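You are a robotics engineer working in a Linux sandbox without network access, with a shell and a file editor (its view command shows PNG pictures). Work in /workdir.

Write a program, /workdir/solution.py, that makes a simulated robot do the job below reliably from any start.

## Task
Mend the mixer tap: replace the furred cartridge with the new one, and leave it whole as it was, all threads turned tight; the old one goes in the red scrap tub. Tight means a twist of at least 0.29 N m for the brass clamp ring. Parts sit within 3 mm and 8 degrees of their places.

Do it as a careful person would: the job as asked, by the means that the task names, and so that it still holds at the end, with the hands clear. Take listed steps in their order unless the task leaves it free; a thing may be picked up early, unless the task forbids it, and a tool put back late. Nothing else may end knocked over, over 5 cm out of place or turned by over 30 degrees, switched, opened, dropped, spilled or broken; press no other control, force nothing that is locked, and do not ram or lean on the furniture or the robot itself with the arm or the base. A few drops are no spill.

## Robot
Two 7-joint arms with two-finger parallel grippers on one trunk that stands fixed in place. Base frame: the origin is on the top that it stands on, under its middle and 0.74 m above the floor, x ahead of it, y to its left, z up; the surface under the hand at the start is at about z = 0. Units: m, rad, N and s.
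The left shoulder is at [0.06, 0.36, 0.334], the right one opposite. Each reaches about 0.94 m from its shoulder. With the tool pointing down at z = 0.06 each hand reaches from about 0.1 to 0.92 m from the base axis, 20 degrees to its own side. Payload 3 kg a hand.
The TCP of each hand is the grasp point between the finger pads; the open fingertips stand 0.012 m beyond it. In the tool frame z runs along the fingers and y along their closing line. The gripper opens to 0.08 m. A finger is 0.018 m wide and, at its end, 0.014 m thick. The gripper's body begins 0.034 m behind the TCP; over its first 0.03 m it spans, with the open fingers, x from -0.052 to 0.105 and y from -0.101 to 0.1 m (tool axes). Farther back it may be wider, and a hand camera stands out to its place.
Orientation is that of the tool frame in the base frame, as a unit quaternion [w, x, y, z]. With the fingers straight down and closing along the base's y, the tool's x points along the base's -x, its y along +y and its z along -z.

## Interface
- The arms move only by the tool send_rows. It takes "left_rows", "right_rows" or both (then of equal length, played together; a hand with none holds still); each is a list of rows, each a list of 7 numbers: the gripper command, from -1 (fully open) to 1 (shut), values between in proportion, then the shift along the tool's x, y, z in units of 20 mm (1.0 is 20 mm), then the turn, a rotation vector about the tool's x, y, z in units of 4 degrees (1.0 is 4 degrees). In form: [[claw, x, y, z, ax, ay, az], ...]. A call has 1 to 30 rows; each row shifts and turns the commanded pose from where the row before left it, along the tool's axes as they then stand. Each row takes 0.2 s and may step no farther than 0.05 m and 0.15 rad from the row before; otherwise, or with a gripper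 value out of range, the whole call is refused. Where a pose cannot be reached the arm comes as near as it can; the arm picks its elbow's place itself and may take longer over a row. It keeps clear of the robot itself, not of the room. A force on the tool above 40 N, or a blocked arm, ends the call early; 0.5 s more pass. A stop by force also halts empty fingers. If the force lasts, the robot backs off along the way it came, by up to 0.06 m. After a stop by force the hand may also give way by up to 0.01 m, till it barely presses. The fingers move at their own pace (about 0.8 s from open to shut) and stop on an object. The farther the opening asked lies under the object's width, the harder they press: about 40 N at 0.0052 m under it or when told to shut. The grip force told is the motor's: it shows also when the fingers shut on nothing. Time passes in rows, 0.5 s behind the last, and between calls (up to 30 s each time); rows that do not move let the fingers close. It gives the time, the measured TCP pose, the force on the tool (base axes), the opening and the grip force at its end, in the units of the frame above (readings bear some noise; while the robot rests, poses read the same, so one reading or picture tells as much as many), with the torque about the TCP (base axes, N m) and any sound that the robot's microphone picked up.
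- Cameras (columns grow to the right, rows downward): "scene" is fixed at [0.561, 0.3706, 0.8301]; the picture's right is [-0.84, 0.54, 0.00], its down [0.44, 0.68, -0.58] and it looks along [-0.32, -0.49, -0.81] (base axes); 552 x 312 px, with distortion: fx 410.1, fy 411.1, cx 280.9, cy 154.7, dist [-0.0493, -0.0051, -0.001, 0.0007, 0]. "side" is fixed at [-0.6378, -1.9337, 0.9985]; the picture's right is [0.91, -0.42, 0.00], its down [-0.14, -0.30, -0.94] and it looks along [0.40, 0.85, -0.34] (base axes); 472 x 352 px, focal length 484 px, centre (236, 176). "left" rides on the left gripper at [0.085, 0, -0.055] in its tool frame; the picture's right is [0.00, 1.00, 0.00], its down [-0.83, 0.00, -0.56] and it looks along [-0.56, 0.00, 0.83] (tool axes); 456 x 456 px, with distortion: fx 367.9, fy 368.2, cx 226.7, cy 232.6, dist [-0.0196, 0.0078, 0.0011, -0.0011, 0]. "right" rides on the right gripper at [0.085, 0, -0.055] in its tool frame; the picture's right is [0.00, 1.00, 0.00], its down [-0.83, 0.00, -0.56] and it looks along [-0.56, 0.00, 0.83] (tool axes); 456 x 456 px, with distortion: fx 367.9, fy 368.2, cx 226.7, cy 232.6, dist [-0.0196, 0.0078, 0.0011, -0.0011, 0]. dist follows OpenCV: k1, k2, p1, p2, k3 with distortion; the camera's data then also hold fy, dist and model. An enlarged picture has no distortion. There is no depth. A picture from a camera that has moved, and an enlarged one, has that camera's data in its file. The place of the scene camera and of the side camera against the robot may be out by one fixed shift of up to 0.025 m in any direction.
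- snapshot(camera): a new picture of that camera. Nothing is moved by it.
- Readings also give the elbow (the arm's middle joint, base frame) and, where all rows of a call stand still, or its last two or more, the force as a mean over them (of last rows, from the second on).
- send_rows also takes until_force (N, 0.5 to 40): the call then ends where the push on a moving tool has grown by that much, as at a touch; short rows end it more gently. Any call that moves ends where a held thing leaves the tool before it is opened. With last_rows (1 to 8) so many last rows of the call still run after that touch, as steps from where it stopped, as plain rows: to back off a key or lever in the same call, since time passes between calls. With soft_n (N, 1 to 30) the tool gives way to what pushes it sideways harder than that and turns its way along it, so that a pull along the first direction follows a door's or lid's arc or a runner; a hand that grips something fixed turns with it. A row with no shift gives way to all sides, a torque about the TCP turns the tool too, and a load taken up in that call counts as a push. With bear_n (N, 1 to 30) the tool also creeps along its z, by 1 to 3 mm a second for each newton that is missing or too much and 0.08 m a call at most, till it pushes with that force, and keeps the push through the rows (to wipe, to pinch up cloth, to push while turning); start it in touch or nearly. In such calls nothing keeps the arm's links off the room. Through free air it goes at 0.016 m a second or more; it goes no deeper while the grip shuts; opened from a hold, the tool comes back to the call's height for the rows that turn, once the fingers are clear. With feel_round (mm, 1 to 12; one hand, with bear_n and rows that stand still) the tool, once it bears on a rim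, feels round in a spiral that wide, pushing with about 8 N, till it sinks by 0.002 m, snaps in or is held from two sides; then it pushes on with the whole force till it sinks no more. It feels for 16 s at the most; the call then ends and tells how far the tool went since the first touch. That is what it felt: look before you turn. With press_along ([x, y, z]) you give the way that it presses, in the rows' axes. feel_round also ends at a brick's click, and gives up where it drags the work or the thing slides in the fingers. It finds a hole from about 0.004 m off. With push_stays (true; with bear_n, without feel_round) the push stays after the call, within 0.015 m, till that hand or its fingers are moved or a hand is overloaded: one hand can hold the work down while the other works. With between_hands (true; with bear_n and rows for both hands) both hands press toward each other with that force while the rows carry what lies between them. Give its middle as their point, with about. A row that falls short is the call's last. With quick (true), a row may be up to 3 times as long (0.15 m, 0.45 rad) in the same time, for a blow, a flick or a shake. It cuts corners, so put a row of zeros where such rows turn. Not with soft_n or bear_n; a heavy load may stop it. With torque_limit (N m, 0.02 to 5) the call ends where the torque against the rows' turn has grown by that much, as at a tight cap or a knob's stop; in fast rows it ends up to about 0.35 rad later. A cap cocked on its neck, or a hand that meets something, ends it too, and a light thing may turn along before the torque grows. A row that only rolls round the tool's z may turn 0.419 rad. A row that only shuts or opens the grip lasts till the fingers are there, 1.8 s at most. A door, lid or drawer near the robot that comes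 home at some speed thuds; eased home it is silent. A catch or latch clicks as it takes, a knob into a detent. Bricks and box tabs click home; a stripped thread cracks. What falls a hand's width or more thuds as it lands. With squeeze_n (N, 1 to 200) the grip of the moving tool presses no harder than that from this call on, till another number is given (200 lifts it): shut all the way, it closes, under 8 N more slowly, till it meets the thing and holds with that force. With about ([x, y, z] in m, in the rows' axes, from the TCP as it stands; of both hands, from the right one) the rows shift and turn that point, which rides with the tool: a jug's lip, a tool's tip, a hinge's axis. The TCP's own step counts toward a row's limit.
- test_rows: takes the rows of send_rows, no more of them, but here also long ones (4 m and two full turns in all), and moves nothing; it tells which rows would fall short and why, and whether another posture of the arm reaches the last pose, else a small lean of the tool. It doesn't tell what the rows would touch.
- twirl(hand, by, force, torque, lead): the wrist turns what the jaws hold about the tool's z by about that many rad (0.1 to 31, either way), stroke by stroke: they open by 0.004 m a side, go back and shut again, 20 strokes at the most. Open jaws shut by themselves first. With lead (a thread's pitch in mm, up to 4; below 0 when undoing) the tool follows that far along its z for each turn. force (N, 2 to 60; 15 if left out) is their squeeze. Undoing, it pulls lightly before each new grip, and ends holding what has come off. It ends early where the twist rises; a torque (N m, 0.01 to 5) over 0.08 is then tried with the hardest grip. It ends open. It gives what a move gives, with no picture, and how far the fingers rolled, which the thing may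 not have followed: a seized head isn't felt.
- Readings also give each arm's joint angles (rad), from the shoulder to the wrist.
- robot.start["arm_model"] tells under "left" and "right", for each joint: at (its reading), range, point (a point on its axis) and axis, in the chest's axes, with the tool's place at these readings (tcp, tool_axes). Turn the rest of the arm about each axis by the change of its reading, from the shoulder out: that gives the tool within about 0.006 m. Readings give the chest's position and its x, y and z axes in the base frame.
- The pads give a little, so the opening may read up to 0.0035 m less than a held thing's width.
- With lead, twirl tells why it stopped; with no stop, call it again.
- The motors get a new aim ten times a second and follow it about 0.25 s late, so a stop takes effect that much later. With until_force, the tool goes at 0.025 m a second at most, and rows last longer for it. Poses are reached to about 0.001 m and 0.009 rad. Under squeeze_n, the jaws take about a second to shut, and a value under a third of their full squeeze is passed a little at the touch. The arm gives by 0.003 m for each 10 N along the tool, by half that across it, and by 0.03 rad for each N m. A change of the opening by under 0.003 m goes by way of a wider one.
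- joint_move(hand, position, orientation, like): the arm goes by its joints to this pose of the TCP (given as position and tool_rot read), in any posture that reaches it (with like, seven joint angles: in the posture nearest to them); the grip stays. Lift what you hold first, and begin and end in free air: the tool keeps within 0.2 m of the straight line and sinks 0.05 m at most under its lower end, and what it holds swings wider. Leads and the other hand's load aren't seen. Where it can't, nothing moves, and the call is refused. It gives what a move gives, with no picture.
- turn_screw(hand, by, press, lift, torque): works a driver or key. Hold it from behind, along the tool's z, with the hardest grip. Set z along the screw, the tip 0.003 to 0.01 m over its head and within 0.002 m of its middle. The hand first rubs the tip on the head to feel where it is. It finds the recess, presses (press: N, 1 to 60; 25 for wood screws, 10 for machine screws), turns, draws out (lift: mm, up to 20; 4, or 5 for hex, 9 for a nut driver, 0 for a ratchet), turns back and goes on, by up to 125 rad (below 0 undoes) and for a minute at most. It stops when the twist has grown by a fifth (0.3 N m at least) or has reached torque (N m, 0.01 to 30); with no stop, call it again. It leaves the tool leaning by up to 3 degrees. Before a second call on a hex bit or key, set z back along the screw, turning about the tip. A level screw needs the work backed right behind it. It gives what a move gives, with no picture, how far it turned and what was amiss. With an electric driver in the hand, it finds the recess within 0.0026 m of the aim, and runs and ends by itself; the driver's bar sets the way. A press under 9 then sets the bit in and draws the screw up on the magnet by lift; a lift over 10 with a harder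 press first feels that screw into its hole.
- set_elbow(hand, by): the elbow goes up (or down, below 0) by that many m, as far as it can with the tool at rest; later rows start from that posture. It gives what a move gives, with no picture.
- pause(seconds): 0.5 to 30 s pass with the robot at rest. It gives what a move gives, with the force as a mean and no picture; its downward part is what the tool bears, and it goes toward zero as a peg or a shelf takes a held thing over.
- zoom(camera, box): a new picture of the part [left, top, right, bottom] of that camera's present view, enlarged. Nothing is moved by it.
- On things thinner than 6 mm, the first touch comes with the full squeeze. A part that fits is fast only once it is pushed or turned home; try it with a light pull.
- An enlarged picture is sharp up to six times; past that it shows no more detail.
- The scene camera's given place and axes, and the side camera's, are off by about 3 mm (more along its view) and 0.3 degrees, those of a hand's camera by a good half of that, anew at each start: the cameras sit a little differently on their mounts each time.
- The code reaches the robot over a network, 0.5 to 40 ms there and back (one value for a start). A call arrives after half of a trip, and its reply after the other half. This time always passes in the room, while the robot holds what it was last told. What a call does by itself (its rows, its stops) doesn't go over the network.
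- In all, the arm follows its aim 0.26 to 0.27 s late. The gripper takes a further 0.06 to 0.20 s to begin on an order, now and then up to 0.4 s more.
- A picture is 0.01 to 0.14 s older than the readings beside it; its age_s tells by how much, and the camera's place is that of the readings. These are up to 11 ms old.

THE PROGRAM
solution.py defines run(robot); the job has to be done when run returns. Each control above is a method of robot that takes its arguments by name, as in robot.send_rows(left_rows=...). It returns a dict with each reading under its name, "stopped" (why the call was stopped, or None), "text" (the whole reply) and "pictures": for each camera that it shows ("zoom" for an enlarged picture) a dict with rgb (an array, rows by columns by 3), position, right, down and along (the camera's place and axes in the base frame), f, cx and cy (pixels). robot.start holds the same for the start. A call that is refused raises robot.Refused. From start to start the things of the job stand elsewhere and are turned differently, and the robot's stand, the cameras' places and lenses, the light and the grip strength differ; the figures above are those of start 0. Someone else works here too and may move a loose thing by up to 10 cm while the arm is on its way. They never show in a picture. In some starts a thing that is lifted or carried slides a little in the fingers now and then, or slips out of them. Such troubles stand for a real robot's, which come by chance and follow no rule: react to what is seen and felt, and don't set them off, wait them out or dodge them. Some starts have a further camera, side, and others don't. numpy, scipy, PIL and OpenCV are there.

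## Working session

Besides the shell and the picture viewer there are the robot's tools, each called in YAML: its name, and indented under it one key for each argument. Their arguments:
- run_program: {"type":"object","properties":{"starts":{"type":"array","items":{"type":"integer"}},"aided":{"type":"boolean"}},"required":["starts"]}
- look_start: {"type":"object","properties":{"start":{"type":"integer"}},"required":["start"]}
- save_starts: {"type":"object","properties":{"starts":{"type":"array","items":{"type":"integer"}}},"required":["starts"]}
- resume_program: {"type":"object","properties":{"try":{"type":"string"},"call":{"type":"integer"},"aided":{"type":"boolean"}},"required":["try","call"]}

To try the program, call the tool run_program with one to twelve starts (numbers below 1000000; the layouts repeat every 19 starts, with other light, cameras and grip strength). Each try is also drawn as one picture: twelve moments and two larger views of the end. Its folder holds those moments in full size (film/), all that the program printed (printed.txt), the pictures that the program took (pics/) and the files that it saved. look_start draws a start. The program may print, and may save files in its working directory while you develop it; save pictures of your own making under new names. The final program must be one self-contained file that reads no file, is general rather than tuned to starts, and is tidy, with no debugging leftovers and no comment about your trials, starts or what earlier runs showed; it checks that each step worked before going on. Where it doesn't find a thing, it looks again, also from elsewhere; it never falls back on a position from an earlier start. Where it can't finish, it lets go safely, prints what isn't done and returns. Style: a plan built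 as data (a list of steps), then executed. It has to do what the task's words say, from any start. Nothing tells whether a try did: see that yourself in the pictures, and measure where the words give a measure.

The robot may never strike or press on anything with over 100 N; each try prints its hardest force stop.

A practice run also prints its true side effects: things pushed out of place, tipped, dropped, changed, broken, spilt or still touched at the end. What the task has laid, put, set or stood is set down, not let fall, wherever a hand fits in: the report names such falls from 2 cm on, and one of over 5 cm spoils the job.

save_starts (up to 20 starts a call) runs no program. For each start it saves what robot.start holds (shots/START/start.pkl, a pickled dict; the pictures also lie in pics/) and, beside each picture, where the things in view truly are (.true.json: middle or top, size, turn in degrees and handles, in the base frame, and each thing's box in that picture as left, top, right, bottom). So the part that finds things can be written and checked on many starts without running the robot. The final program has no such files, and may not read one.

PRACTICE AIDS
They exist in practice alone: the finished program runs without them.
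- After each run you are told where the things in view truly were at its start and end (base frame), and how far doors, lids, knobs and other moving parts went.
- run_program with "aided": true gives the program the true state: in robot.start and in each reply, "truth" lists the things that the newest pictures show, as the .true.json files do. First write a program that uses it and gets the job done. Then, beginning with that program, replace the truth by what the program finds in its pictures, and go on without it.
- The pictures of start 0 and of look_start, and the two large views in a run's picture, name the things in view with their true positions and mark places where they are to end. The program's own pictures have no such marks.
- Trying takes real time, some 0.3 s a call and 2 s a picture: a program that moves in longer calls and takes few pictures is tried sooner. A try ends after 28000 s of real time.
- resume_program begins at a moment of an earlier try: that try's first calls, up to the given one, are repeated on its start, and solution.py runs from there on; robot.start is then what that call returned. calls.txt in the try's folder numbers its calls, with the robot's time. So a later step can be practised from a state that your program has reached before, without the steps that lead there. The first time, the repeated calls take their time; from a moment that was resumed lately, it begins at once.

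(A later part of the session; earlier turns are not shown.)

View /tmp/m.png

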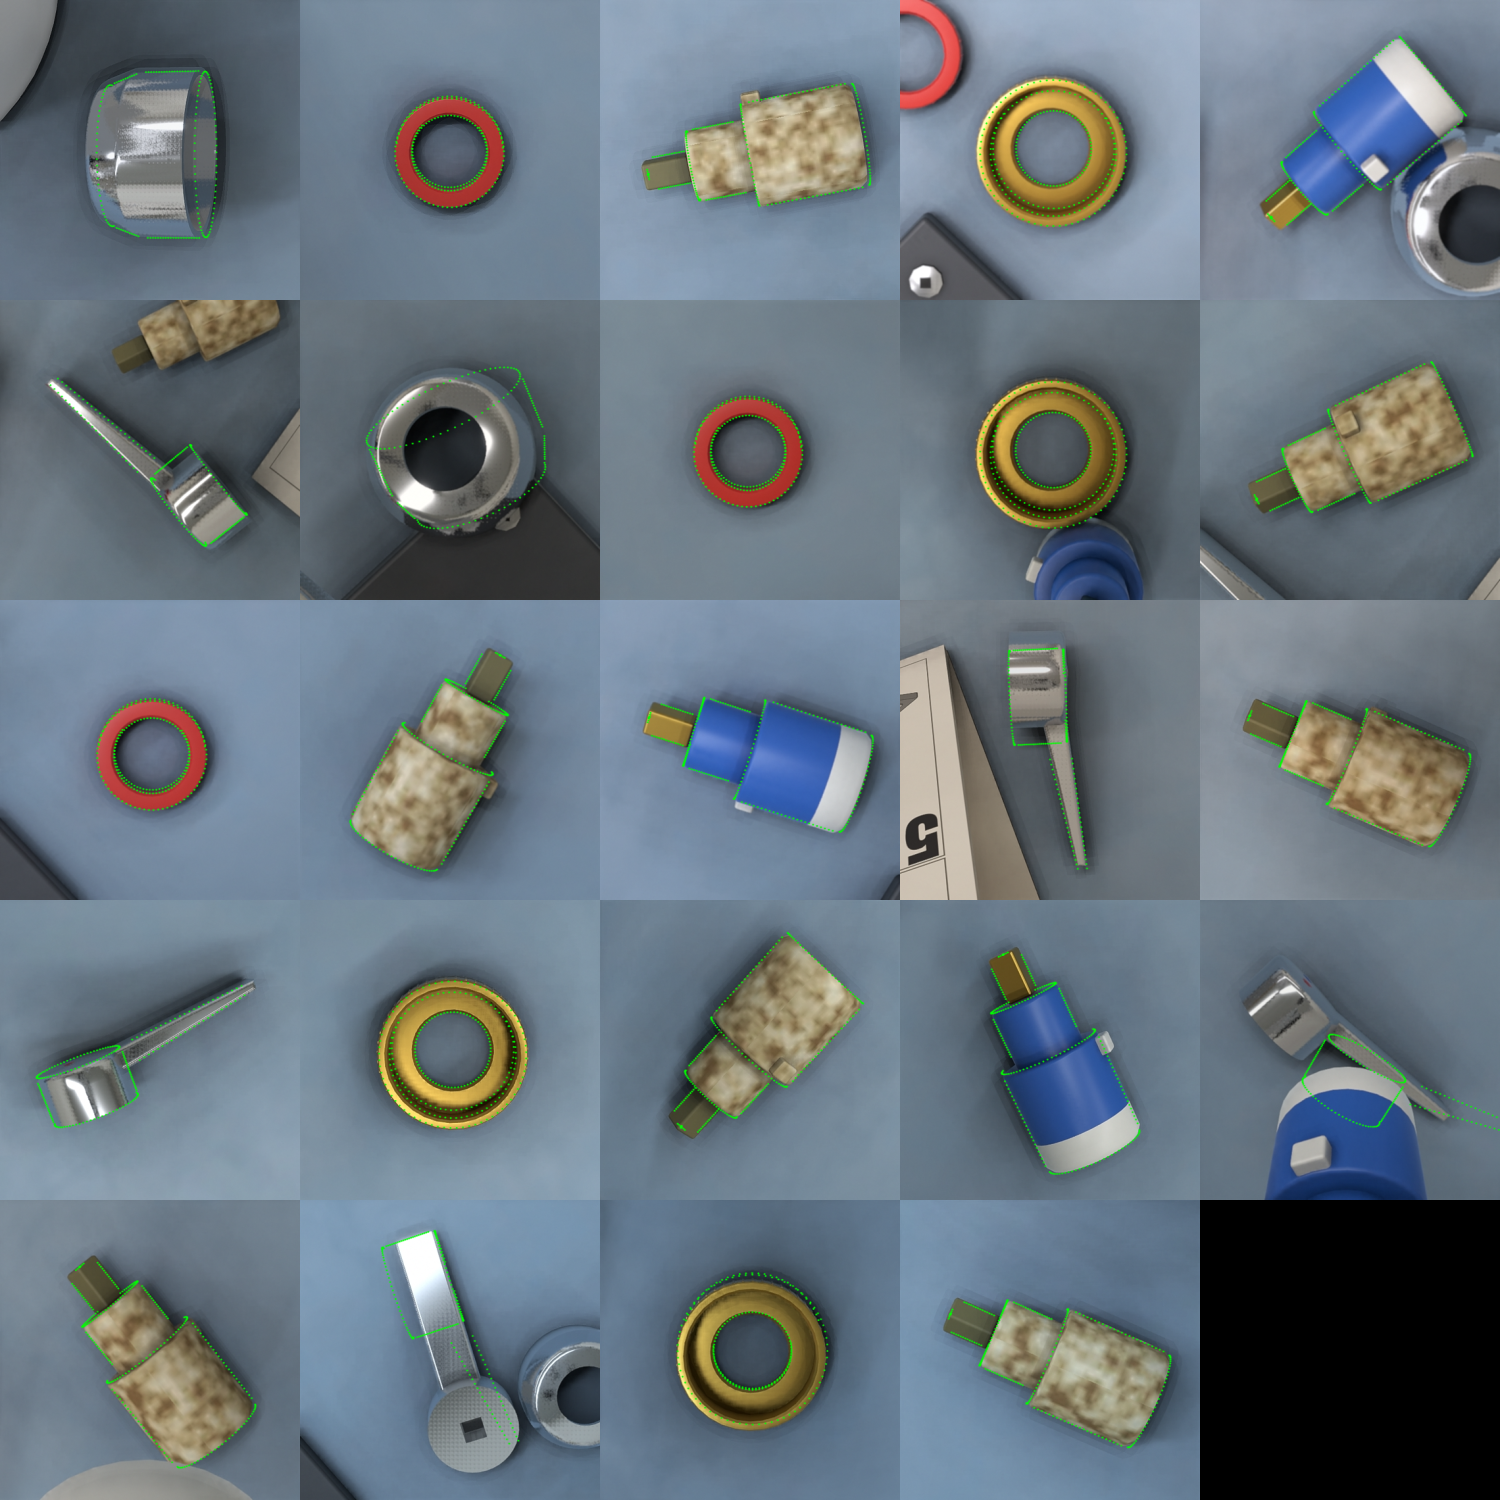

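```bash
cd /workdir && ls && wc -l src/*.py src_022/*.py && cat mk.sh && cat src/00_head.py src/10_arm.py
```

```text
__pycache__
dev
mk.sh
pics
runs
shots
solution.py
src
src_022
start0
    28 src/00_head.py
   214 src/10_arm.py
    92 src/20_view.py
   135 src/30_tap.py
   321 src/40_parts.py
   104 src/50_room.py
   215 src/60_hand.py
   439 src/70_job.py
    45 src/90_plan.py
    28 src_022/00_head.py
   214 src_022/10_arm.py
    92 src_022/20_view.py
   135 src_022/30_tap.py
   220 src_022/40_parts.py
   104 src_022/50_room.py
   215 src_022/60_hand.py
   439 src_022/70_job.py
    45 src_022/90_plan.py
  3085 total
#!/bin/bash
cd /workdir; cat src/*.py > solution.py; for f in "$@"; do cat dev/$f.py >> solution.py; done; python3 -m py_compile solution.py && wc -l solution.py
"""Replaces the cartridge of a mixer tap with one arm, guided by that hand's camera and by touch.

A pose is the array [x, y, z, yaw, pitch, roll] (m and degrees; all angles zero: fingers straight down,
the camera on the side of the base's -x). Yaw is never wrapped, so that the wrist turns the right way round.
"""
import re
from dataclasses import dataclass
from functools import partial
from itertools import islice, permutations, product

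import cv2
import numpy as np
from scipy import ndimage
from scipy.optimize import least_squares
from scipy.spatial.transform import Rotation


class Trouble(Exception):
    """A step did not work out, but may be tried again."""


class NoWay(Trouble):
    """None of the poses asked for is both clear and in reach."""


class Lost(Trouble):
    """A part is not where it was thought to be."""


# ---------------------------------------------------------------- geometry

DOWN = np.diag([-1.0, 1.0, -1.0])
UP = np.array([0.0, 0.0, 1.0])
CAMERA_AT = np.array([0.085, 0.0, -0.056])


def pose_at(xy, z, yaw, pitch=0.0, roll=0.0):
    return np.array([xy[0], xy[1], z, yaw, pitch, roll], float)


def changed(pose, **new):
    pose = np.array(pose, float)
    for name, value in new.items():
        pose[("x", "y", "z", "yaw", "pitch", "roll").index(name)] = value
    return pose


def axes(pose):
    return Rotation.from_euler("ZYX", pose[3:], degrees=True).as_matrix() @ DOWN


def heading(degrees):
    return np.array([np.cos(np.radians(degrees)), np.sin(np.radians(degrees))])


def bearing(vector):
    return float(np.degrees(np.arctan2(vector[1], vector[0])))


def wrap(degrees, near=0.0, period=360.0):
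    return near + (degrees - near + period / 2) % period - period / 2


def turn_z(degrees):
    return Rotation.from_euler("z", degrees, degrees=True).as_matrix()


def norm(vector):
    return float(np.linalg.norm(vector))


def subdivide(path, step, turn):
    """The poses along a path, no more than step (m) and turn (degrees) apart."""
    poses = [path[0]]
    for a, b in zip(path, path[1:]):
        count = int(np.ceil(max(norm(b[:3] - a[:3]) / step, norm(b[3:] - a[3:]) / turn) - 1e-9))
        poses += [a + (b - a) * (i + 1) / count for i in range(count)]
    return poses


# ---------------------------------------------------------------- the arm

class Arm:
    """One arm: its readings, its moves and its kinematics."""

    def __init__(self, robot, side):
        self.robot, self.side = robot, side
        self.outward = 1.0 if side == "left" else -1.0
        self.reply = robot.start
        self.claw = -1.0
        self.snapped = False
        model, chest = robot.start["arm_model"][side], np.array(robot.start["chest position"])
        self.zero = np.array(model["at"])
        self.low, self.high = np.array(model["range"]).T
        self.points = np.array(model["point"]) + chest
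        self.lines = np.array(model["axis"]) / np.linalg.norm(model["axis"], axis=1, keepdims=True)
        self.tip = np.array(model["tcp"]) + chest
        self.tip_axes = Rotation.from_matrix(np.array(model["tool_axes"]).T).as_matrix()
        self.shoulder = self.points[0]
        self.aim = np.zeros(6)
        self.aim = self.pose

    def read(self, name):
        return self.reply[f"{self.side}_{name}"]

    @property
    def pose(self):
        w, x, y, z = self.read("tool_rot")
        angles = (Rotation.from_quat([x, y, z, w]) * Rotation.from_matrix(DOWN)).as_euler("ZYX", degrees=True)
        angles[0] = wrap(angles[0], self.aim[3])
        return np.r_[self.read("position"), angles]

    @property
    def gap(self):
        return self.read("finger_gap")

    @property
    def force(self):
        return np.array(self.reply.get(f"{self.side}_mean force", self.read("ft_force")))

    @property
    def stopped(self):
        return self.reply["stopped"] or ""

    def note(self, reply):
        """Keeps a reply, and whether the last that was heard of a catch was its taking or its letting go."""
        self.reply = reply
        for sound in re.findall("snap|pop", str(reply.get("heard"))):
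            self.snapped = sound == "snap"

    def rows(self, poses):
        rows = []
        for a, b in zip(poses, poses[1:]):
            shift = axes(a).T @ (b[:3] - a[:3]) / 0.02
            turn = Rotation.from_matrix(axes(a).T @ axes(b)).as_rotvec(degrees=True) / 4
            rows.append([float(v) for v in (self.claw, *shift, *turn)])
        return rows

    def send(self, rows, **options):
        self.note(self.robot.send_rows(**{f"{self.side}_rows": rows}, **options))

    def move(self, *path, step=0.035, turn=7.5, **options):
        """Goes along the path. Tells whether it came to its end."""
        poses = subdivide([self.aim, *path], step, turn)
        for first in range(0, len(poses) - 1, 30):
            stretch = poses[first:first + 31]
            self.send(self.rows(stretch), **options)
            self.aim = stretch[-1]
            miss = self.pose - self.aim
            if self.stopped or "out of reach" in self.reply["text"] or norm(miss[:3]) > 0.012 or norm(miss[3:]) > 5:
                self.aim = self.pose
                return False
            if "soft_n" in options or "bear_n" in options:
                self.aim = self.pose
        return True

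    def settle(self, goal, within=0.0008):
        """Goes to a pose nearby, and corrects it by its reading."""
        self.move(goal, step=0.01)
        for _ in range(4):
            miss = goal - self.pose
            if norm(miss[:2]) < within and abs(miss[2]) < 0.001 and norm(miss[3:]) < 0.8:
                break
            self.aim = goal - 0.8 * miss
            self.move(goal)
        self.aim = goal.copy()

    def hold_still(self, rows=2, **options):
        self.send([[self.claw, 0, 0, 0, 0, 0, 0]] * rows, **options)

    def fingers(self, gap, squeeze=200):
        self.claw = float(np.clip(1 - gap / 0.04, -1, 1))
        self.send([[self.claw, 0, 0, 0, 0, 0, 0]], squeeze_n=squeeze)

    def rehearse(self, path):
        """Tries a path without moving. Gives the last pose that is in reach and the robot's objection, if any."""
        fineness = 1.0
        while len(poses := subdivide([self.aim, *path], 0.08 * fineness, 5 * fineness)) > 31:
            fineness *= 1.25
        if len(poses) < 2:
            return self.aim, ""
        text = self.robot.test_rows(**{f"{self.side}_rows": self.rows(poses)})["text"]
        short = re.search(r"fall short: row (\d+)", text)
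        return (poses[int(short.group(1)) - 1], text) if short else (poses[-1], "")

    def forward(self, joints):
        """The TCP, the tool's axes, and a point and a direction of each joint's axis."""
        turn, shift, points, lines = np.eye(3), np.zeros(3), [], []
        steps = Rotation.from_rotvec(self.lines * (joints - self.zero)[:, None]).as_matrix()
        for point, line, step in zip(self.points, self.lines, steps):
            points.append(turn @ point + shift)
            lines.append(turn @ line)
            shift = shift + turn @ (point - step @ point)
            turn = turn @ step
        return turn @ self.tip + shift, turn @ self.tip_axes, np.array(points), np.array(lines)

    def posture(self, pose, swing):
        """Joint angles for a pose, with the elbow swung outward by about that many degrees; None if there are none."""
        reach = bearing(pose[:2] - self.shoulder[:2])
        guess = np.radians([-self.outward * reach - 80, swing, 95, 130, 0, 60, self.outward * (pose[3] - reach)])
        wanted = axes(pose)

        def miss(joints):
            tip, tool, points, _ = self.forward(joints)
            line = (points[4] - points[0]) / norm(points[4] - points[0])
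            beside = np.cross(UP, line) * self.outward
            elbow = points[3] - points[0]
            swung = np.arctan2(elbow @ beside, elbow @ np.cross(line, beside) * self.outward)
            return np.r_[tip - pose[:3], 0.3 * Rotation.from_matrix(wanted @ tool.T).as_rotvec(),
                         0.003 * (swung - np.radians(swing))]

        low, high = self.low + 0.03, self.high - 0.03
        fit = least_squares(miss, np.clip(guess, low + 0.01, high - 0.01), bounds=(low, high), max_nfev=60)
        return fit.x if norm(fit.fun[:6]) < 0.002 else None

    def jump(self, pose, joints):
        """Goes by the joints to a pose, in the posture nearest to the given one. Tells whether it did."""
        x, y, z, w = Rotation.from_matrix(axes(pose)).as_quat()
        try:
            self.note(self.robot.joint_move(hand=self.side, position=[float(v) for v in pose[:3]],
                                            orientation=[float(v) for v in (w, x, y, z)],
                                            like=[float(v) for v in joints]))
        except self.robot.Refused:
            return False
        self.aim = pose.copy()
        if self.stopped:
            self.aim = self.pose
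        return not self.stopped

    def park(self, azimuth=63.0):
        """Turns the whole arm away to its own side, with the upper arm upright."""
        joints = np.radians([-azimuth, -3, 0, 123, 0, 60, 0])
        tip = self.forward(joints)[0]
        return self.jump(pose_at(tip, max(tip[2], 0.34), azimuth * self.outward), joints)

    def natural_yaw(self, xy):
        return bearing(np.asarray(xy)[:2] - self.shoulder[:2])

    def yaw_near(self, yaw, xy):
        """The same yaw, written as the turn that the wrist can make at that place."""
        return wrap(yaw, self.natural_yaw(xy) - 80 * self.outward)
```

```bash
cd /workdir && cat src/20_view.py src/30_tap.py
```

```text
# ---------------------------------------------------------------- pictures

class View:
    """A picture with its camera's geometry. The mount is the camera's small shift (m) and turn (rad) on the hand."""

    def __init__(self, picture, mount=np.zeros(6)):
        self.picture = picture
        self.rgb = np.asarray(picture["rgb"], np.float32)
        self.focal = np.array([picture["f"], picture.get("fy") or picture["f"]])
        self.middle = np.array([picture["cx"], picture["cy"]]) - 0.5
        self.lens = np.zeros(5) if picture.get("dist") is None else np.array(picture["dist"], float)
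        self.size = np.array(self.rgb.shape[1::-1])
        self.remount(mount)

    def remount(self, mount):
        given = np.column_stack([self.picture[name] for name in ("right", "down", "along")])
        self.eye = np.array(self.picture["position"]) + given @ mount[:3]
        self.axes = given @ Rotation.from_rotvec(mount[3:]).as_matrix()

    def project(self, points):
        local = (np.asarray(points) - self.eye) @ self.axes
        x, y = np.moveaxis(np.clip(local[..., :2] / np.maximum(local[..., 2:], 1e-3), -2, 2), -1, 0)
        k1, k2, p1, p2, k3 = self.lens
        r2 = x * x + y * y
        swell = 1 + r2 * (k1 + r2 * (k2 + r2 * k3))
        bent = np.stack([x * swell + 2 * p1 * x * y + p2 * (r2 + 2 * x * x),
                         y * swell + 2 * p2 * x * y + p1 * (r2 + 2 * y * y)], axis=-1)
        return self.middle + self.focal * bent

    def on_level(self, pixels, z):
        """The points at height z that are seen at these pixels."""
        flat = (np.reshape(pixels, (-1, 1, 2)) - self.middle) / self.focal
        flat = cv2.undistortPoints(flat, np.eye(3), self.lens).reshape(-1, 2)
        rays = np.c_[flat, np.ones(len(flat))] @ self.axes.T
        return self.eye + rays * ((z - self.eye[2]) / np.minimum(rays[:, 2], -1e-3))[:, None]

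    def shows(self, points, border=2):
        pixels = self.project(points)
        return np.all((pixels >= border) & (pixels <= self.size - 1 - border), axis=-1)

    def colours(self, points, image=None):
        return sample(self.rgb if image is None else image, self.project(points))

    def box_round(self, point, radius):
        """The square of the picture that holds a ball, for an enlargement."""
        half = np.clip(self.focal[0] * radius / max((point - self.eye) @ self.axes[:, 2], 0.02), 38, min(self.size) / 2)
        centre = np.clip(self.project(point), half, self.size - half)
        return [int(round(v)) for v in (*(centre - half), *(centre + half))]


def sample(image, pixels):
    """The image's values at fractional pixels, for an array of pixels of any shape."""
    flat = np.asarray(pixels, np.float32).reshape(-1, 2)
    padded = np.resize(flat, (-(-len(flat) // 512), 512, 2))
    values = cv2.remap(image, padded, None, cv2.INTER_LINEAR, borderMode=cv2.BORDER_REPLICATE)
    return values.reshape(-1, *image.shape[2:])[:len(flat)].reshape(*np.shape(pixels)[:-1], *image.shape[2:])


def patch(centre, half, step):
    """A level square of points round a centre."""
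    offsets = np.arange(-round(half / step), round(half / step) + 1) * step
    return np.asarray(centre) + np.stack(np.broadcast_arrays(offsets[:, None], offsets[None, :], 0.0), axis=-1)


def log_rgb(rgb):
    return np.moveaxis(np.log(np.maximum(rgb, 0) + 8), -1, 0)


def brightness(rgb):
    return log_rgb(rgb).mean(axis=0)


def redness(rgb):
    red, green, blue = log_rgb(rgb)
    return red - np.maximum(green, blue)


def blueness(rgb):
    red, green, blue = log_rgb(rgb)
    return blue - (red + green) / 2


def yellowness(rgb):
    red, green, blue = log_rgb(rgb)
    return np.minimum(red, green) - blue


def tint(rgb):
    red, green, blue = log_rgb(rgb)
    return np.stack([red - green, blue - green], axis=-1)


# ---------------------------------------------------------------- finding the tap and the tub

SCREWS = np.array([[x, y, 0.017] for x in (-0.044, 0.044) for y in (-0.064, 0.064)])
DOTS = np.array([[-0.004, -0.005, 0.1653], [-0.004, 0.005, 0.1653]])
TUB = np.array([0.13, 0.1, 0.04])
TUB_FLOOR = 0.004


def placed(points, spot):
    """Points of a thing in the base frame, for the thing's spot [x, y, z, yaw]."""
    return np.asarray(points) @ turn_z(spot[3]).T + spot[:3]


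def blob(image, radius):
    """How much each place stands out from its surroundings, for a blob of that radius (pixels)."""
    image = image.astype(np.float32)
    return cv2.GaussianBlur(image, (0, 0), 0.55 * radius) - cv2.GaussianBlur(image, (0, 0), 1.6 * radius)


def peaks(score, least, spacing, count):
    found = np.argwhere((score == ndimage.maximum_filter(score, spacing)) & (score > least))
    return found[np.argsort(-score[tuple(found.T)])[:count]]


def find_plates(view):
    """The likely spots of the tap's dark plate with its bright screws, up to a half turn, as (score, spot)."""
    step = 0.0015
    grid = patch(view.on_level(view.middle, SCREWS[0, 2])[0], 0.5, step)
    light = brightness(view.colours(grid)).astype(np.float32)
    usual = np.median(light[view.shows(grid)])
    darkness = usual - cv2.medianBlur(np.uint8(light * 40), 15) / 40
    heads = grid[tuple(peaks(blob(light, 0.004 / step) * (darkness > 0.2) * view.shows(grid), 0.1, 7, 60).T)]
    plate = np.array([[x, y, 0.014] for x in np.linspace(-0.052, 0.052, 9) for y in np.linspace(-0.072, 0.072, 11)])
    rim = np.array([[x, y, 0.0] for x in (-0.04, 0, 0.04) for y in (-0.095, 0.095)])
    found = []
    for first, second in permutations(heads, 2):
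        for a, b in ((0, 1), (0, 2), (1, 3), (0, 3), (1, 2)):
            if abs(norm(second - first) - norm(SCREWS[b] - SCREWS[a])) < 0.004:
                yaw = bearing(second - first) - bearing(SCREWS[b] - SCREWS[a])
                spot = np.r_[(first + second) / 2 - turn_z(yaw) @ (SCREWS[a] + SCREWS[b]) / 2, yaw]
                misses = np.linalg.norm(placed(SCREWS, spot)[:, None] - heads, axis=-1).min(axis=1)
                inside = view.colours(placed(plate, spot))
                shade = np.percentile(brightness(inside), 30)
                plain = (abs(brightness(inside) - shade) < 0.17) & (np.linalg.norm(tint(inside), axis=-1) < 0.22)
                edged = np.mean(brightness(view.colours(placed(rim, spot))) > shade + 0.25)
                score = np.sum(misses < 0.004) + 4 * plain.mean() * (shade < usual - 0.25) + 2 * edged
                found.append((score, spot))
    distinct = []
    for score, spot in sorted(found, key=lambda entry: -entry[0]):
        if score > 5 and all(norm(spot[:2] - other[:2]) > 0.01 for _, other in distinct):
            distinct.append((score, spot))
    return distinct[:4]


def centroid(grid, weights):
    return np.tensordot(weights, grid, 2) / weights.sum()


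def find_screw(view, near, reach):
    """The middle of the dark recess in a bright screw head, or None."""
    step = 0.0002
    grid = patch(near, reach + 0.005, step)
    light = brightness(view.colours(grid)).astype(np.float32)
    radius = np.linalg.norm(patch((0, 0, 0), 0.006, step), axis=-1)
    model = np.select([radius < 0.002, radius < 0.005], [0.0, 1.0], 0.3).astype(np.float32)
    match = cv2.matchTemplate(light, model, cv2.TM_CCOEFF_NORMED)
    middle = grid[tuple(np.array(np.unravel_index(match.argmax(), match.shape)) + len(model) // 2)]
    if match.max() < 0.55 or not view.shows(middle, 14):
        return None
    radius = np.linalg.norm(grid - middle, axis=-1)
    level = (light[radius < 0.001].mean() + np.percentile(light[(radius > 0.003) & (radius < 0.004)], 25)) / 2
    weights = np.clip((level - light) / 0.2 + 0.5, 0, 1) * (radius < 0.003)
    return centroid(grid, weights) if weights.sum() > 20 else None


def find_dots(view, near, reach):
    """The red and the blue dot on a lever's hub, or None."""
    step = max(0.0002, reach / 200)
    grid = patch(near, reach + 0.008, step)
    rgb = view.colours(grid)
    marks = (redness(rgb), blueness(rgb))
    scores = [blob(mark, 0.0026 / step) * view.shows(grid, 6) for mark in marks]
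    reds, blues = (map(tuple, peaks(score, 0.07, int(0.004 / step), 8)) for score in scores)
    pairs = [(scores[0][red] * scores[1][blue], red, blue) for red, blue in product(reds, blues)
             if abs(norm(grid[red] - grid[blue]) - norm(DOTS[1] - DOTS[0])) < 0.0016]
    if not pairs:
        return None
    dots = []
    for mark, index in zip(marks, max(pairs)[1:]):
        radius = np.linalg.norm(grid - grid[index], axis=-1)
        inner, outer = np.median(mark[radius < 0.0015]), np.median(mark[(radius > 0.0036) & (radius < 0.005)])
        if inner - outer < 0.12:
            return None
        dots.append(centroid(grid, np.clip((mark - outer) / (inner - outer) * 5 - 1.5, 0, 1) * (radius < 0.004)))
    return np.array(dots)


def tap_marks(view, tap):
    """The screws and dots that a view shows of a roughly known tap, as (point on the tap, pixel)."""
    found = [(screw, find_screw(view, placed(screw, tap), 0.008)) for screw in SCREWS]
    dots = find_dots(view, placed(DOTS.mean(axis=0), tap), 0.016)
    found += [] if dots is None else list(zip(DOTS, dots))
    return [(point, view.project(seen)) for point, seen in found if seen is not None]


def adjust_tap(views, tap):
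    """The tap's spot and the camera's mount that best explain the marks in views from several sides."""
    marks = [(view, point, pixel) for view in views for point, pixel in tap_marks(view, tap)]
    if len(marks) < 8:
        raise Trouble("too few of the tap's screws and dots are in sight")

    def misses(state):
        for view in views:
            view.remount(state[4:])
        seen = [(view.project(placed(point, state[:4])) - pixel) / (0.001 * view.focal) for view, point, pixel in marks]
        return np.r_[np.ravel(seen), 2 * state[2] / 0.001, 2 * state[4:] / (0.0015, 0.0015, 0.002, 0.003, 0.003, 0.003)]

    fit = least_squares(misses, np.r_[tap, np.zeros(6)], loss="soft_l1", f_scale=2.0, x_scale="jac")
    if np.median(abs(fit.fun)) > 1.5:
        raise Trouble("the views of the tap disagree")
    return fit.x[:4], fit.x[4:]


def find_tub(view):
    """The spot of the red tub (its yaw is that of the long side), or None."""
    red = ndimage.binary_opening(redness(cv2.GaussianBlur(view.rgb, (0, 0), 1.0)) > 0.25, iterations=2)
    labels, count = ndimage.label(red)
    for label in range(1, count + 1):
        corners = view.on_level(np.argwhere(labels == label)[:, ::-1], 0.8 * TUB[2])
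        middle, sides, angle = cv2.minAreaRect(np.float32(corners[:, :2] * 1000))
        if np.all(abs(np.sort(sides)[::-1] / 1000 - TUB[:2]) < 0.018):
            return np.array([middle[0] / 1000, middle[1] / 1000, 0.0, angle + 90 * (sides[1] > sides[0])])
    return None
```

```bash
cd /workdir && cat src/40_parts.py
```

```text
# ---------------------------------------------------------------- the parts

class Shape:
    """A turned body and the edges that show on it. All is given in mm, with the middle of the foot as the origin.

    The section is a closed list of (radius, height), the circles are (radius, height, x, y), the lines pairs of points,
    and the flanks, whose outline shows from the side, pairs of (radius, height).
    """

    def __init__(self, section, circles=(), lines=(), flanks=()):
        self.section = np.zeros((400, 160), np.uint8)
        cv2.fillPoly(self.section, [np.int32(np.round(4 * np.array(section) + (0, 20)))], 1)
        self.flanks = flanks
        self.fixed = [self.line(*ends) for ends in lines]
        for radius, height, *middle in circles:
            around = np.array([[*heading(angle), 0.0] for angle in range(0, 360, 15 if middle else 5)])
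            self.fixed.append((radius * around + [*(middle or (0, 0)), height], np.cross(UP, around)))

    @staticmethod
    def line(start, end):
        along = np.subtract(end, start)
        points = np.linspace(start, end, int(np.clip(norm(along), 5, 24)) + 4)[2:-2]
        return points, np.tile(along / norm(along), (len(points), 1))

    def edges(self, eye):
        """The points (m) and the tangents of the edges that an eye sees."""
        found = list(self.fixed)
        for flank, side in product(self.flanks, (1, -1)):
            angle = bearing(eye) + side * np.degrees(np.arccos(min(flank[0][0] / 1000 / norm(eye[:2]), 1.0)))
            found.append(self.line(*([*(radius * heading(angle)), height] for radius, height in flank)))
        points, tangents = map(np.concatenate, zip(*found))
        seen = self.in_sight(points / 1000, eye)
        return points[seen] / 1000, tangents[seen]

    def in_sight(self, points, eye):
        """Which points the body does not hide from an eye."""
        rays = (eye - points) / np.linalg.norm(eye - points, axis=1, keepdims=True)
        way = 4000 * (points[:, None] + rays[:, None] * np.arange(0.0025, 0.07, 0.001)[:, None])
        rows = np.clip(way[..., 2] + 20.5, 0, 399).astype(int)
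        columns = np.clip(np.hypot(way[..., 0], way[..., 1]) + 0.5, 0, 159).astype(int)
        return ~self.section[rows, columns].any(axis=1)


@dataclass(eq=False)
class Lie:
    """A way in which a part lies on the table. The part's spot is the point of the table under its middle."""
    shape: Shape
    width: float                    # between the fingers
    hold: tuple                     # the point of the part that the TCP goes to
    angles: tuple = (0, 0, 0)       # how the part is turned: about its own axis, then about x, then about y
    middle: tuple = (0.0, 0.0)      # how far along its axis the middle is, and how high over the table
    play: float = 90.0              # how far the fingers may be turned from square
    topples: bool = False           # whether it stands on its edge

    @property
    def turn(self):
        return Rotation.from_euler("zxy", self.angles, degrees=True).as_matrix()

    def frame(self, spot):
        """The part's axes and the middle of its foot."""
        turn = turn_z(spot[3]) @ self.turn
        return turn, spot[:3] + self.middle[1] * UP - self.middle[0] * turn[:, 2]

    def points(self, points, spot):
        turn, foot = self.frame(spot)
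        return np.asarray(points) @ turn.T + foot


CARTRIDGE_BODY = [(0, 0), (17, 0), (17, 38), (11.5, 40), (11.5, 57), (4, 57), (4, 71), (0, 71)]
LEVER_HUB = [(0, 0), (20.3, 0), (20.3, 22), (0, 25)]
DOME_SHELL = [(25, 1), (27, 1), (27, 22), (23, 32), (14, 35), (14, 33), (22, 30), (25, 20)]
STOP_RING_BODY = [(13, 2), (17.5, 2), (17.5, 9.5), (13, 9.5)]
CLAMP_RING_BODY = [(21, 0.5), (23.5, 0.5), (23.5, 16.5), (13, 16.5), (13, 14), (21, 14)]
HUB_TOP = 0.0263
LUG = np.array([0.0195, 0.0, 0.036])
CHROME, RED, BRASS, BLUE, FUR = (0.125, -0.13), (1.1, -0.19), (0.35, -0.88), (-0.21, 0.37), (0.27, -0.42)


def cartridge_lies():
    upright = Shape(CARTRIDGE_BODY, [(17, 1.9), (17.4, 12.5), (17.2, 38), (12, 40.3), (11.6, 57.7)])
    lying = Shape(CARTRIDGE_BODY, [(17, 0.5), (17.2, 38), (11.8, 57.5)], [((-3, 0, 73), (3, 0, 73)), ((0, -3, 73), (0, 3, 73))],
                  [((17.4, 0), (17.4, 38)), ((12, 40), (12, 57)), ((5.4, 58), (5.4, 72))])
    return [Lie(upright, 0.024, (0, 0, 0.052)),
            Lie(lying, 0.034, (0, 0, 0.017), (0, 0, 90), (0.033, 0.017), play=0)]


def lever_lies():
    upright = Shape(LEVER_HUB, [(20.7, 1.7), (20.8, 23.2), (2.8, 26.3, -4, 5), (2.8, 26.3, -4, -5)],
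                    [((22, y, 25.5), (84, y, 32)) for y in (-9.3, 9.3)])
    socket = [(5, 5, 0), (-5, 5, 0), (-5, -5, 0), (5, -5, 0), (5, 5, 0)]
    inverted = Shape(LEVER_HUB, [(21, 0)], [((22, y, 15), (87, y, 28)) for y in (-9.3, 9.3)] + list(zip(socket, socket[1:])))
    lies = [Lie(upright, 0.042, (0, 0, 0.0145), play=35),
            Lie(inverted, 0.042, (0, 0, 0.008), (0, 180, -4.2), (0.0, 0.026), play=35)]
    for side in (1, -1):
        lying = Shape(LEVER_HUB, [(21, 0), (20.5, 24)], [((22, 9 * side, low), (87, 9 * side, high)) for low, high in ((15, 28), (25.5, 32))],
                      [((21, 0), (21, 23))])
        lies.append(Lie(lying, 0.0065, (0.062, 0.004 * side, 0.0262), (-7.6 * side, 90 * side, 0), (0.012, 0.021), play=0))
    return lies


def dome_lies():
    upright = Shape(DOME_SHELL, [(27.6, 2.6), (27.8, 22.3), (23.6, 32.8), (13.4, 35.8)])
    inverted = Shape(DOME_SHELL, [(27.3, 0.5), (24.8, 0.5), (13.6, 34)])
    on_edge = Shape(DOME_SHELL, [(27.3, 0.5), (23.6, 32.5)], flanks=[((27.5, 1), (27.5, 22)), ((27.5, 22), (23.6, 32.5))])
    return [Lie(upright, 0.054, (0, 0, 0.019)),
            Lie(inverted, 0.054, (0, 0, 0.01), (0, 180, 0), (0.0, 0.034)),
            Lie(on_edge, 0.054, (0, 0, 0.012), (0, 0, 100), (0.017, 0.027), play=0, topples=True)]


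def stop_ring_lies():
    upright = Shape(STOP_RING_BODY, [(17.9, 2.1), (17.9, 10.4), (12.4, 10.1), (12.5, 2.8)])
    on_edge = Shape(STOP_RING_BODY, [(17.9, 1.2), (17.9, 10.2)], flanks=[((17.9, 1), (17.9, 10.4))])
    return [Lie(upright, 0.035, (0, 0, 0.0135)),
            Lie(on_edge, 0.035, (-0.003, 0, 0.0057), (0, 0, 90), (0.0057, 0.0178), play=0, topples=True)]


def clamp_ring_lies():
    upright = Shape(CLAMP_RING_BODY, [(24, 0.5), (24.5, 17), (12.7, 17.4), (12.9, 13.9)])
    inverted = Shape(CLAMP_RING_BODY, [(24, 0.3), (20.6, 0.3), (20.6, 13.5), (12.8, 13.7)])
    on_edge = Shape(CLAMP_RING_BODY, [(24, 0.3), (24, 16.7)], flanks=[((24.2, 0), (24.2, 17))])
    return [Lie(upright, 0.047, (0, 0, 0.0165)),
            Lie(inverted, 0.047, (0, 0, 0.0005), (0, 180, 0), (0.0, 0.0165)),
            Lie(on_edge, 0.047, (0, 0, 0.008), (0, 0, 90), (0.008, 0.024), play=0, topples=True)]


@dataclass(eq=False)
class Part:
    """A part of the tap. Its spot is [x, y, z, yaw]; the yaw points along the handle or at the lug."""
    name: str
    lies: list          # the ways in which it can lie, upright first
    colour: tuple       # its tint against the table's
    face: tuple         # the inner radius, outer radius and height of what is seen from above
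    radius: float
    height: float
    seat: float         # the height of its foot in the tap
    snaps: bool = False
    threaded: bool = False
    keyed: bool = False
    handle: float = 0.0
    bore: float = 0.0   # the width of the hole in its top
    stem: float = 0.0   # the width of the stem, by which it can be lifted out of a tight place
    place: str = "tap"
    spot: np.ndarray = None

    def __post_init__(self):
        self.lie = self.upright = self.lies[0]
        self.width, self.grip = self.upright.width, self.upright.hold[2]

    @property
    def fallen(self):
        return self.lie is not self.upright

    def outline(self, spot):
        """Points that span the part's underside."""
        rims = [[*(self.radius * heading(angle)), z] for angle in range(0, 360, 30) for z in {0.0, self.fallen * self.height}]
        handle = [[x, y, 0.01] for x in np.arange(0.03, self.handle + 0.005, 0.015) for y in (-0.01, 0.01)]
        points = self.lie.points([[0.0, 0.0, 0.0], *rims, *handle], spot)
        return np.c_[points[:, :2], np.maximum(points[:, 2], spot[2])]

    def block(self):
        ends = self.lie.points([(0, 0, 0), (max(self.handle - 0.015, 0), 0, self.height)], self.spot)
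        return Block(*ends[:, :2], self.radius, ends[:, 2].max() + self.radius * norm(self.lie.turn[:2, 2]))


def make_parts():
    cartridge = ((0.0, 0.016, 0.035), 0.02, 0.073, 0.081)
    return {
        "lever": Part("lever", lever_lies(), CHROME, (0.0, 0.018, 0.024), 0.021, 0.034, 0.139,
                      snaps=True, keyed=True, handle=0.09),
        "dome": Part("chrome dome", dome_lies(), CHROME, (0.0, 0.024, 0.03), 0.027, 0.034, 0.103, snaps=True, bore=0.028),
        "stop ring": Part("red stop ring", stop_ring_lies(), RED, (0.013, 0.017, 0.009), 0.018, 0.009, 0.121),
        "clamp ring": Part("brass clamp ring", clamp_ring_lies(), BRASS, (0.014, 0.023, 0.016), 0.024, 0.016, 0.105,
                           threaded=True),
        "old cartridge": Part("furred cartridge", cartridge_lies(), FUR, *cartridge, stem=0.009),
        "new cartridge": Part("new cartridge", cartridge_lies(), BLUE, *cartridge, keyed=True, stem=0.009, place="table"),
    }


# ---------------------------------------------------------------- seeing the parts

def has_colour(rgb, colour, table_tint):
    """How well colours agree with a part's, from 0 to 1."""
    seen, colour = tint(rgb) - table_tint, np.array(colour) / norm(colour) ** 2
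    along, across = seen @ colour, abs(seen @ (colour[1], -colour[0]))
    return (np.clip(2.5 * along - 0.75 - 2 * across, 0, 1) * (along < 3)).astype(np.float32)


def is_table(rgb, table_tint):
    return np.linalg.norm(tint(rgb) - table_tint, axis=-1) < 0.06


def likely_places(view, part, table_tint):
    """The places on the table where a view shows a ring or disc of the part's size and colour, the likeliest first."""
    step, (inner, outer, height) = 0.0015, part.face
    grid = patch(view.on_level(view.middle, height)[0], 1.1 * view.eye[2], step)
    rgb = view.colours(grid, cv2.GaussianBlur(view.rgb, (0, 0), 0.7))
    own, table = has_colour(rgb, part.colour, table_tint), np.float32(is_table(rgb, table_tint))
    radius = np.linalg.norm(patch((0, 0, 0), part.radius + 0.018, step), axis=-1)
    face, hole, outside = (zone / max(zone.sum(), 1) for zone in (
        (radius >= inner) & (radius <= outer), radius < inner - 0.004, radius > part.radius + 0.008))
    score = cv2.filter2D(own, -1, face - 0.5 * hole - outside) * (0.6 + 0.4 * cv2.filter2D(table, -1, outside))
    return [grid[tuple(index)] * (1, 1, 0) for index in peaks(score * view.shows(grid, 8), 0.33, 21, 8)]


def fit_edges(view, shape, frame, spans):
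    """Moves a shape within the given spans until its edges lie on those of the picture.

    frame(state) gives the shape's axes and origin. Gives the state and the share of the edges that are seen.
    """
    image = np.log(cv2.GaussianBlur(view.rgb, (0, 0), 0.8) + 20)
    spans, state = np.array(spans, float), np.zeros(len(spans))
    side = min(int(round(6000 ** (1 / len(spans)))) // 2, 10)
    grid = np.array(list(product(np.linspace(-1, 1, 2 * side + 1), repeat=len(spans))))
    offsets = np.arange(-160, 161) * 0.5

    def pixels(at, points):
        turn, origin = frame(at)
        return view.project(points @ turn.T + origin)

    for share in (1.0, 0.4, 0.15, 0.06):
        turn, origin = frame(state)
        points, tangents = shape.edges((view.eye - origin) @ turn)
        shown = view.shows(points @ turn.T + origin, 4)
        if shown.sum() < 15:
            return state, 0.0
        points = points[shown]
        here = pixels(state, points)
        normals = (pixels(state, points + 1e-4 * tangents[shown]) - here)[:, ::-1] * (1, -1)
        normals /= np.linalg.norm(normals, axis=1, keepdims=True) + 1e-12
        slopes = np.array([np.sum((pixels(state + step, points) - here) * normals, axis=1) for step in np.diag(0.01 * spans)])
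        across = sample(image, here[:, None] + offsets[:, None] * normals[:, None])
        strength = np.linalg.norm(ndimage.gaussian_filter1d(across, 1.5, axis=1, order=1), axis=-1)
        edges = strength / (strength + 0.03) * (strength / (ndimage.maximum_filter1d(strength, 9, axis=1) + 1e-9)) ** 2
        shifts = 200 * share * slopes
        blur = max(1.0, 0.4 * np.sqrt(np.mean(np.sum(shifts ** 2, axis=0))) / side)
        smooth = ndimage.gaussian_filter1d(edges, blur, axis=1)
        index = np.clip(np.round(grid @ shifts).astype(int) + 160, 0, 320)
        trials = state + grid * share * spans
        scores = smooth[np.arange(len(points)), index].mean(axis=1) * (1 - 0.03 * np.mean((trials / spans) ** 2, axis=1))
        state = trials[scores.argmax()]
    found = ndimage.maximum_filter1d(edges, 7, axis=1)[np.arange(len(points)), index[scores.argmax()]]
    return state, float(np.mean(found > 0.2))


def fit_spot(view, lie, spot, shift, turn=0.0):
    """The spot near the given one where a part that lies in a given way fits a picture best, and how well."""
    def moved(state):
        return spot + (state[0], state[1], 0.0, state[2] if turn else 0.0)

    state, seen = fit_edges(view, lie.shape, lambda state: lie.frame(moved(state)), [shift, shift] + [turn] * bool(turn))
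    return moved(state), seen


def lug_yaw(view, shape, spot):
    """Where a standing cartridge's lug points: square to a side of the stem, where something pale stands out."""
    image = np.log(cv2.GaussianBlur(view.rgb, (0, 0), 0.7) + 20)
    strip = np.array([[[x, y, 0.0725] for y in np.linspace(-0.0032, 0.0032, 17)] for x in np.arange(0.0028, 0.0058, 0.0001)])

    def straightness(yaw):
        profile = view.colours(placed(strip, changed(spot, yaw=yaw)), image).mean(axis=1)
        return np.linalg.norm(profile[2:] - profile[:-2], axis=-1).max()

    def standing_out(yaw):
        lug, left, right = (placed(patch(LUG, 0.0008, 0.0004), changed(spot, yaw=yaw + turn)) for turn in (0, 24, -24))
        if not shape.in_sight(turn_z(yaw)[None] @ LUG, view.eye - spot[:3])[0]:
            return 0.04
        return min(blueness(view.colours(side)).mean() - blueness(view.colours(lug)).mean() for side in (left, right))

    sides = np.array([straightness(yaw) for yaw in range(360)]).reshape(4, 90).sum(axis=0)
    return float(max(ndimage.gaussian_filter1d(sides, 2, mode="wrap").argmax() + np.arange(0, 360, 90), key=standing_out))


def lever_by_dots(view, place):
    """The spot of a lever that stands near a place, as the dots on its hub tell it; None if they are not seen."""
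    dots = find_dots(view, place + HUB_TOP * UP, 0.012)
    if dots is None:
        return None
    yaw = bearing(dots[1] - dots[0]) - 90
    return np.r_[dots.mean(axis=0)[:2] - DOTS[0, 0] * heading(yaw), place[2], yaw]


def measure(view, part, lie, guess):
    """The spot of a part that lies near a guessed one in an enlarged view, and the share of its edges that are seen."""
    if lie is not part.upright:
        return fit_spot(view, lie, guess, 0.011, 9 * (lie.play < 90))
    if part.handle:
        spot = lever_by_dots(view, guess[:3])
        return (guess, 0.0) if spot is None else fit_spot(view, lie, spot, 0.002, 8)
    spot, seen = fit_spot(view, lie, guess, 0.007)
    return changed(spot, yaw=lug_yaw(view, lie.shape, spot)) if part.keyed else spot, seen


def recognise(view, part, guess):
    """How a part lies near a guessed spot, whichever way that is: the lie, the spot and the share of edges seen."""
    fits = []
    for lie in part.lies:
        yaws = range(0, 360, 15) if lie is not part.upright and lie.play < 90 else [guess[3]]
        fits.append((lie, *max((measure(view, part, lie, changed(guess, yaw=yaw)) for yaw in yaws), key=lambda fit: fit[1])))
    return fits


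def measure_in_hand(view, part, pose, foot, twist):
    """How far a held part has slid along the tool's x and z, and the share of its edges that are seen."""
    def frame(state):
        dx, dz, turn = np.r_[state, 0.0][:3]
        return axes(pose) @ DOWN @ turn_z(twist + turn), pose[:3] + axes(pose) @ (foot + (dx, 0.0, dz))

    state, seen = fit_edges(view, part.upright.shape, frame, [0.005, 0.011] + [6] * bool(part.handle))
    return np.array([state[0], 0.0, state[1]]), seen


def measure_on_tap(view, part, seat):
    """How high over its seat a part is found on the tap's axis, and the share of its edges that are seen."""
    def frame(rise, state):
        return turn_z(seat[3]), seat[:3] + (state[0], state[1], rise + state[2])

    fits = [(rise, *fit_edges(view, part.upright.shape, partial(frame, rise), (0.0006, 0.0006, 0.007))) for rise in (0, 0.01, 0.02, 0.03)]
    rise, state, seen = max(fits, key=lambda fit: fit[2] - 2 * fit[0])
    return rise + state[2], seen
```

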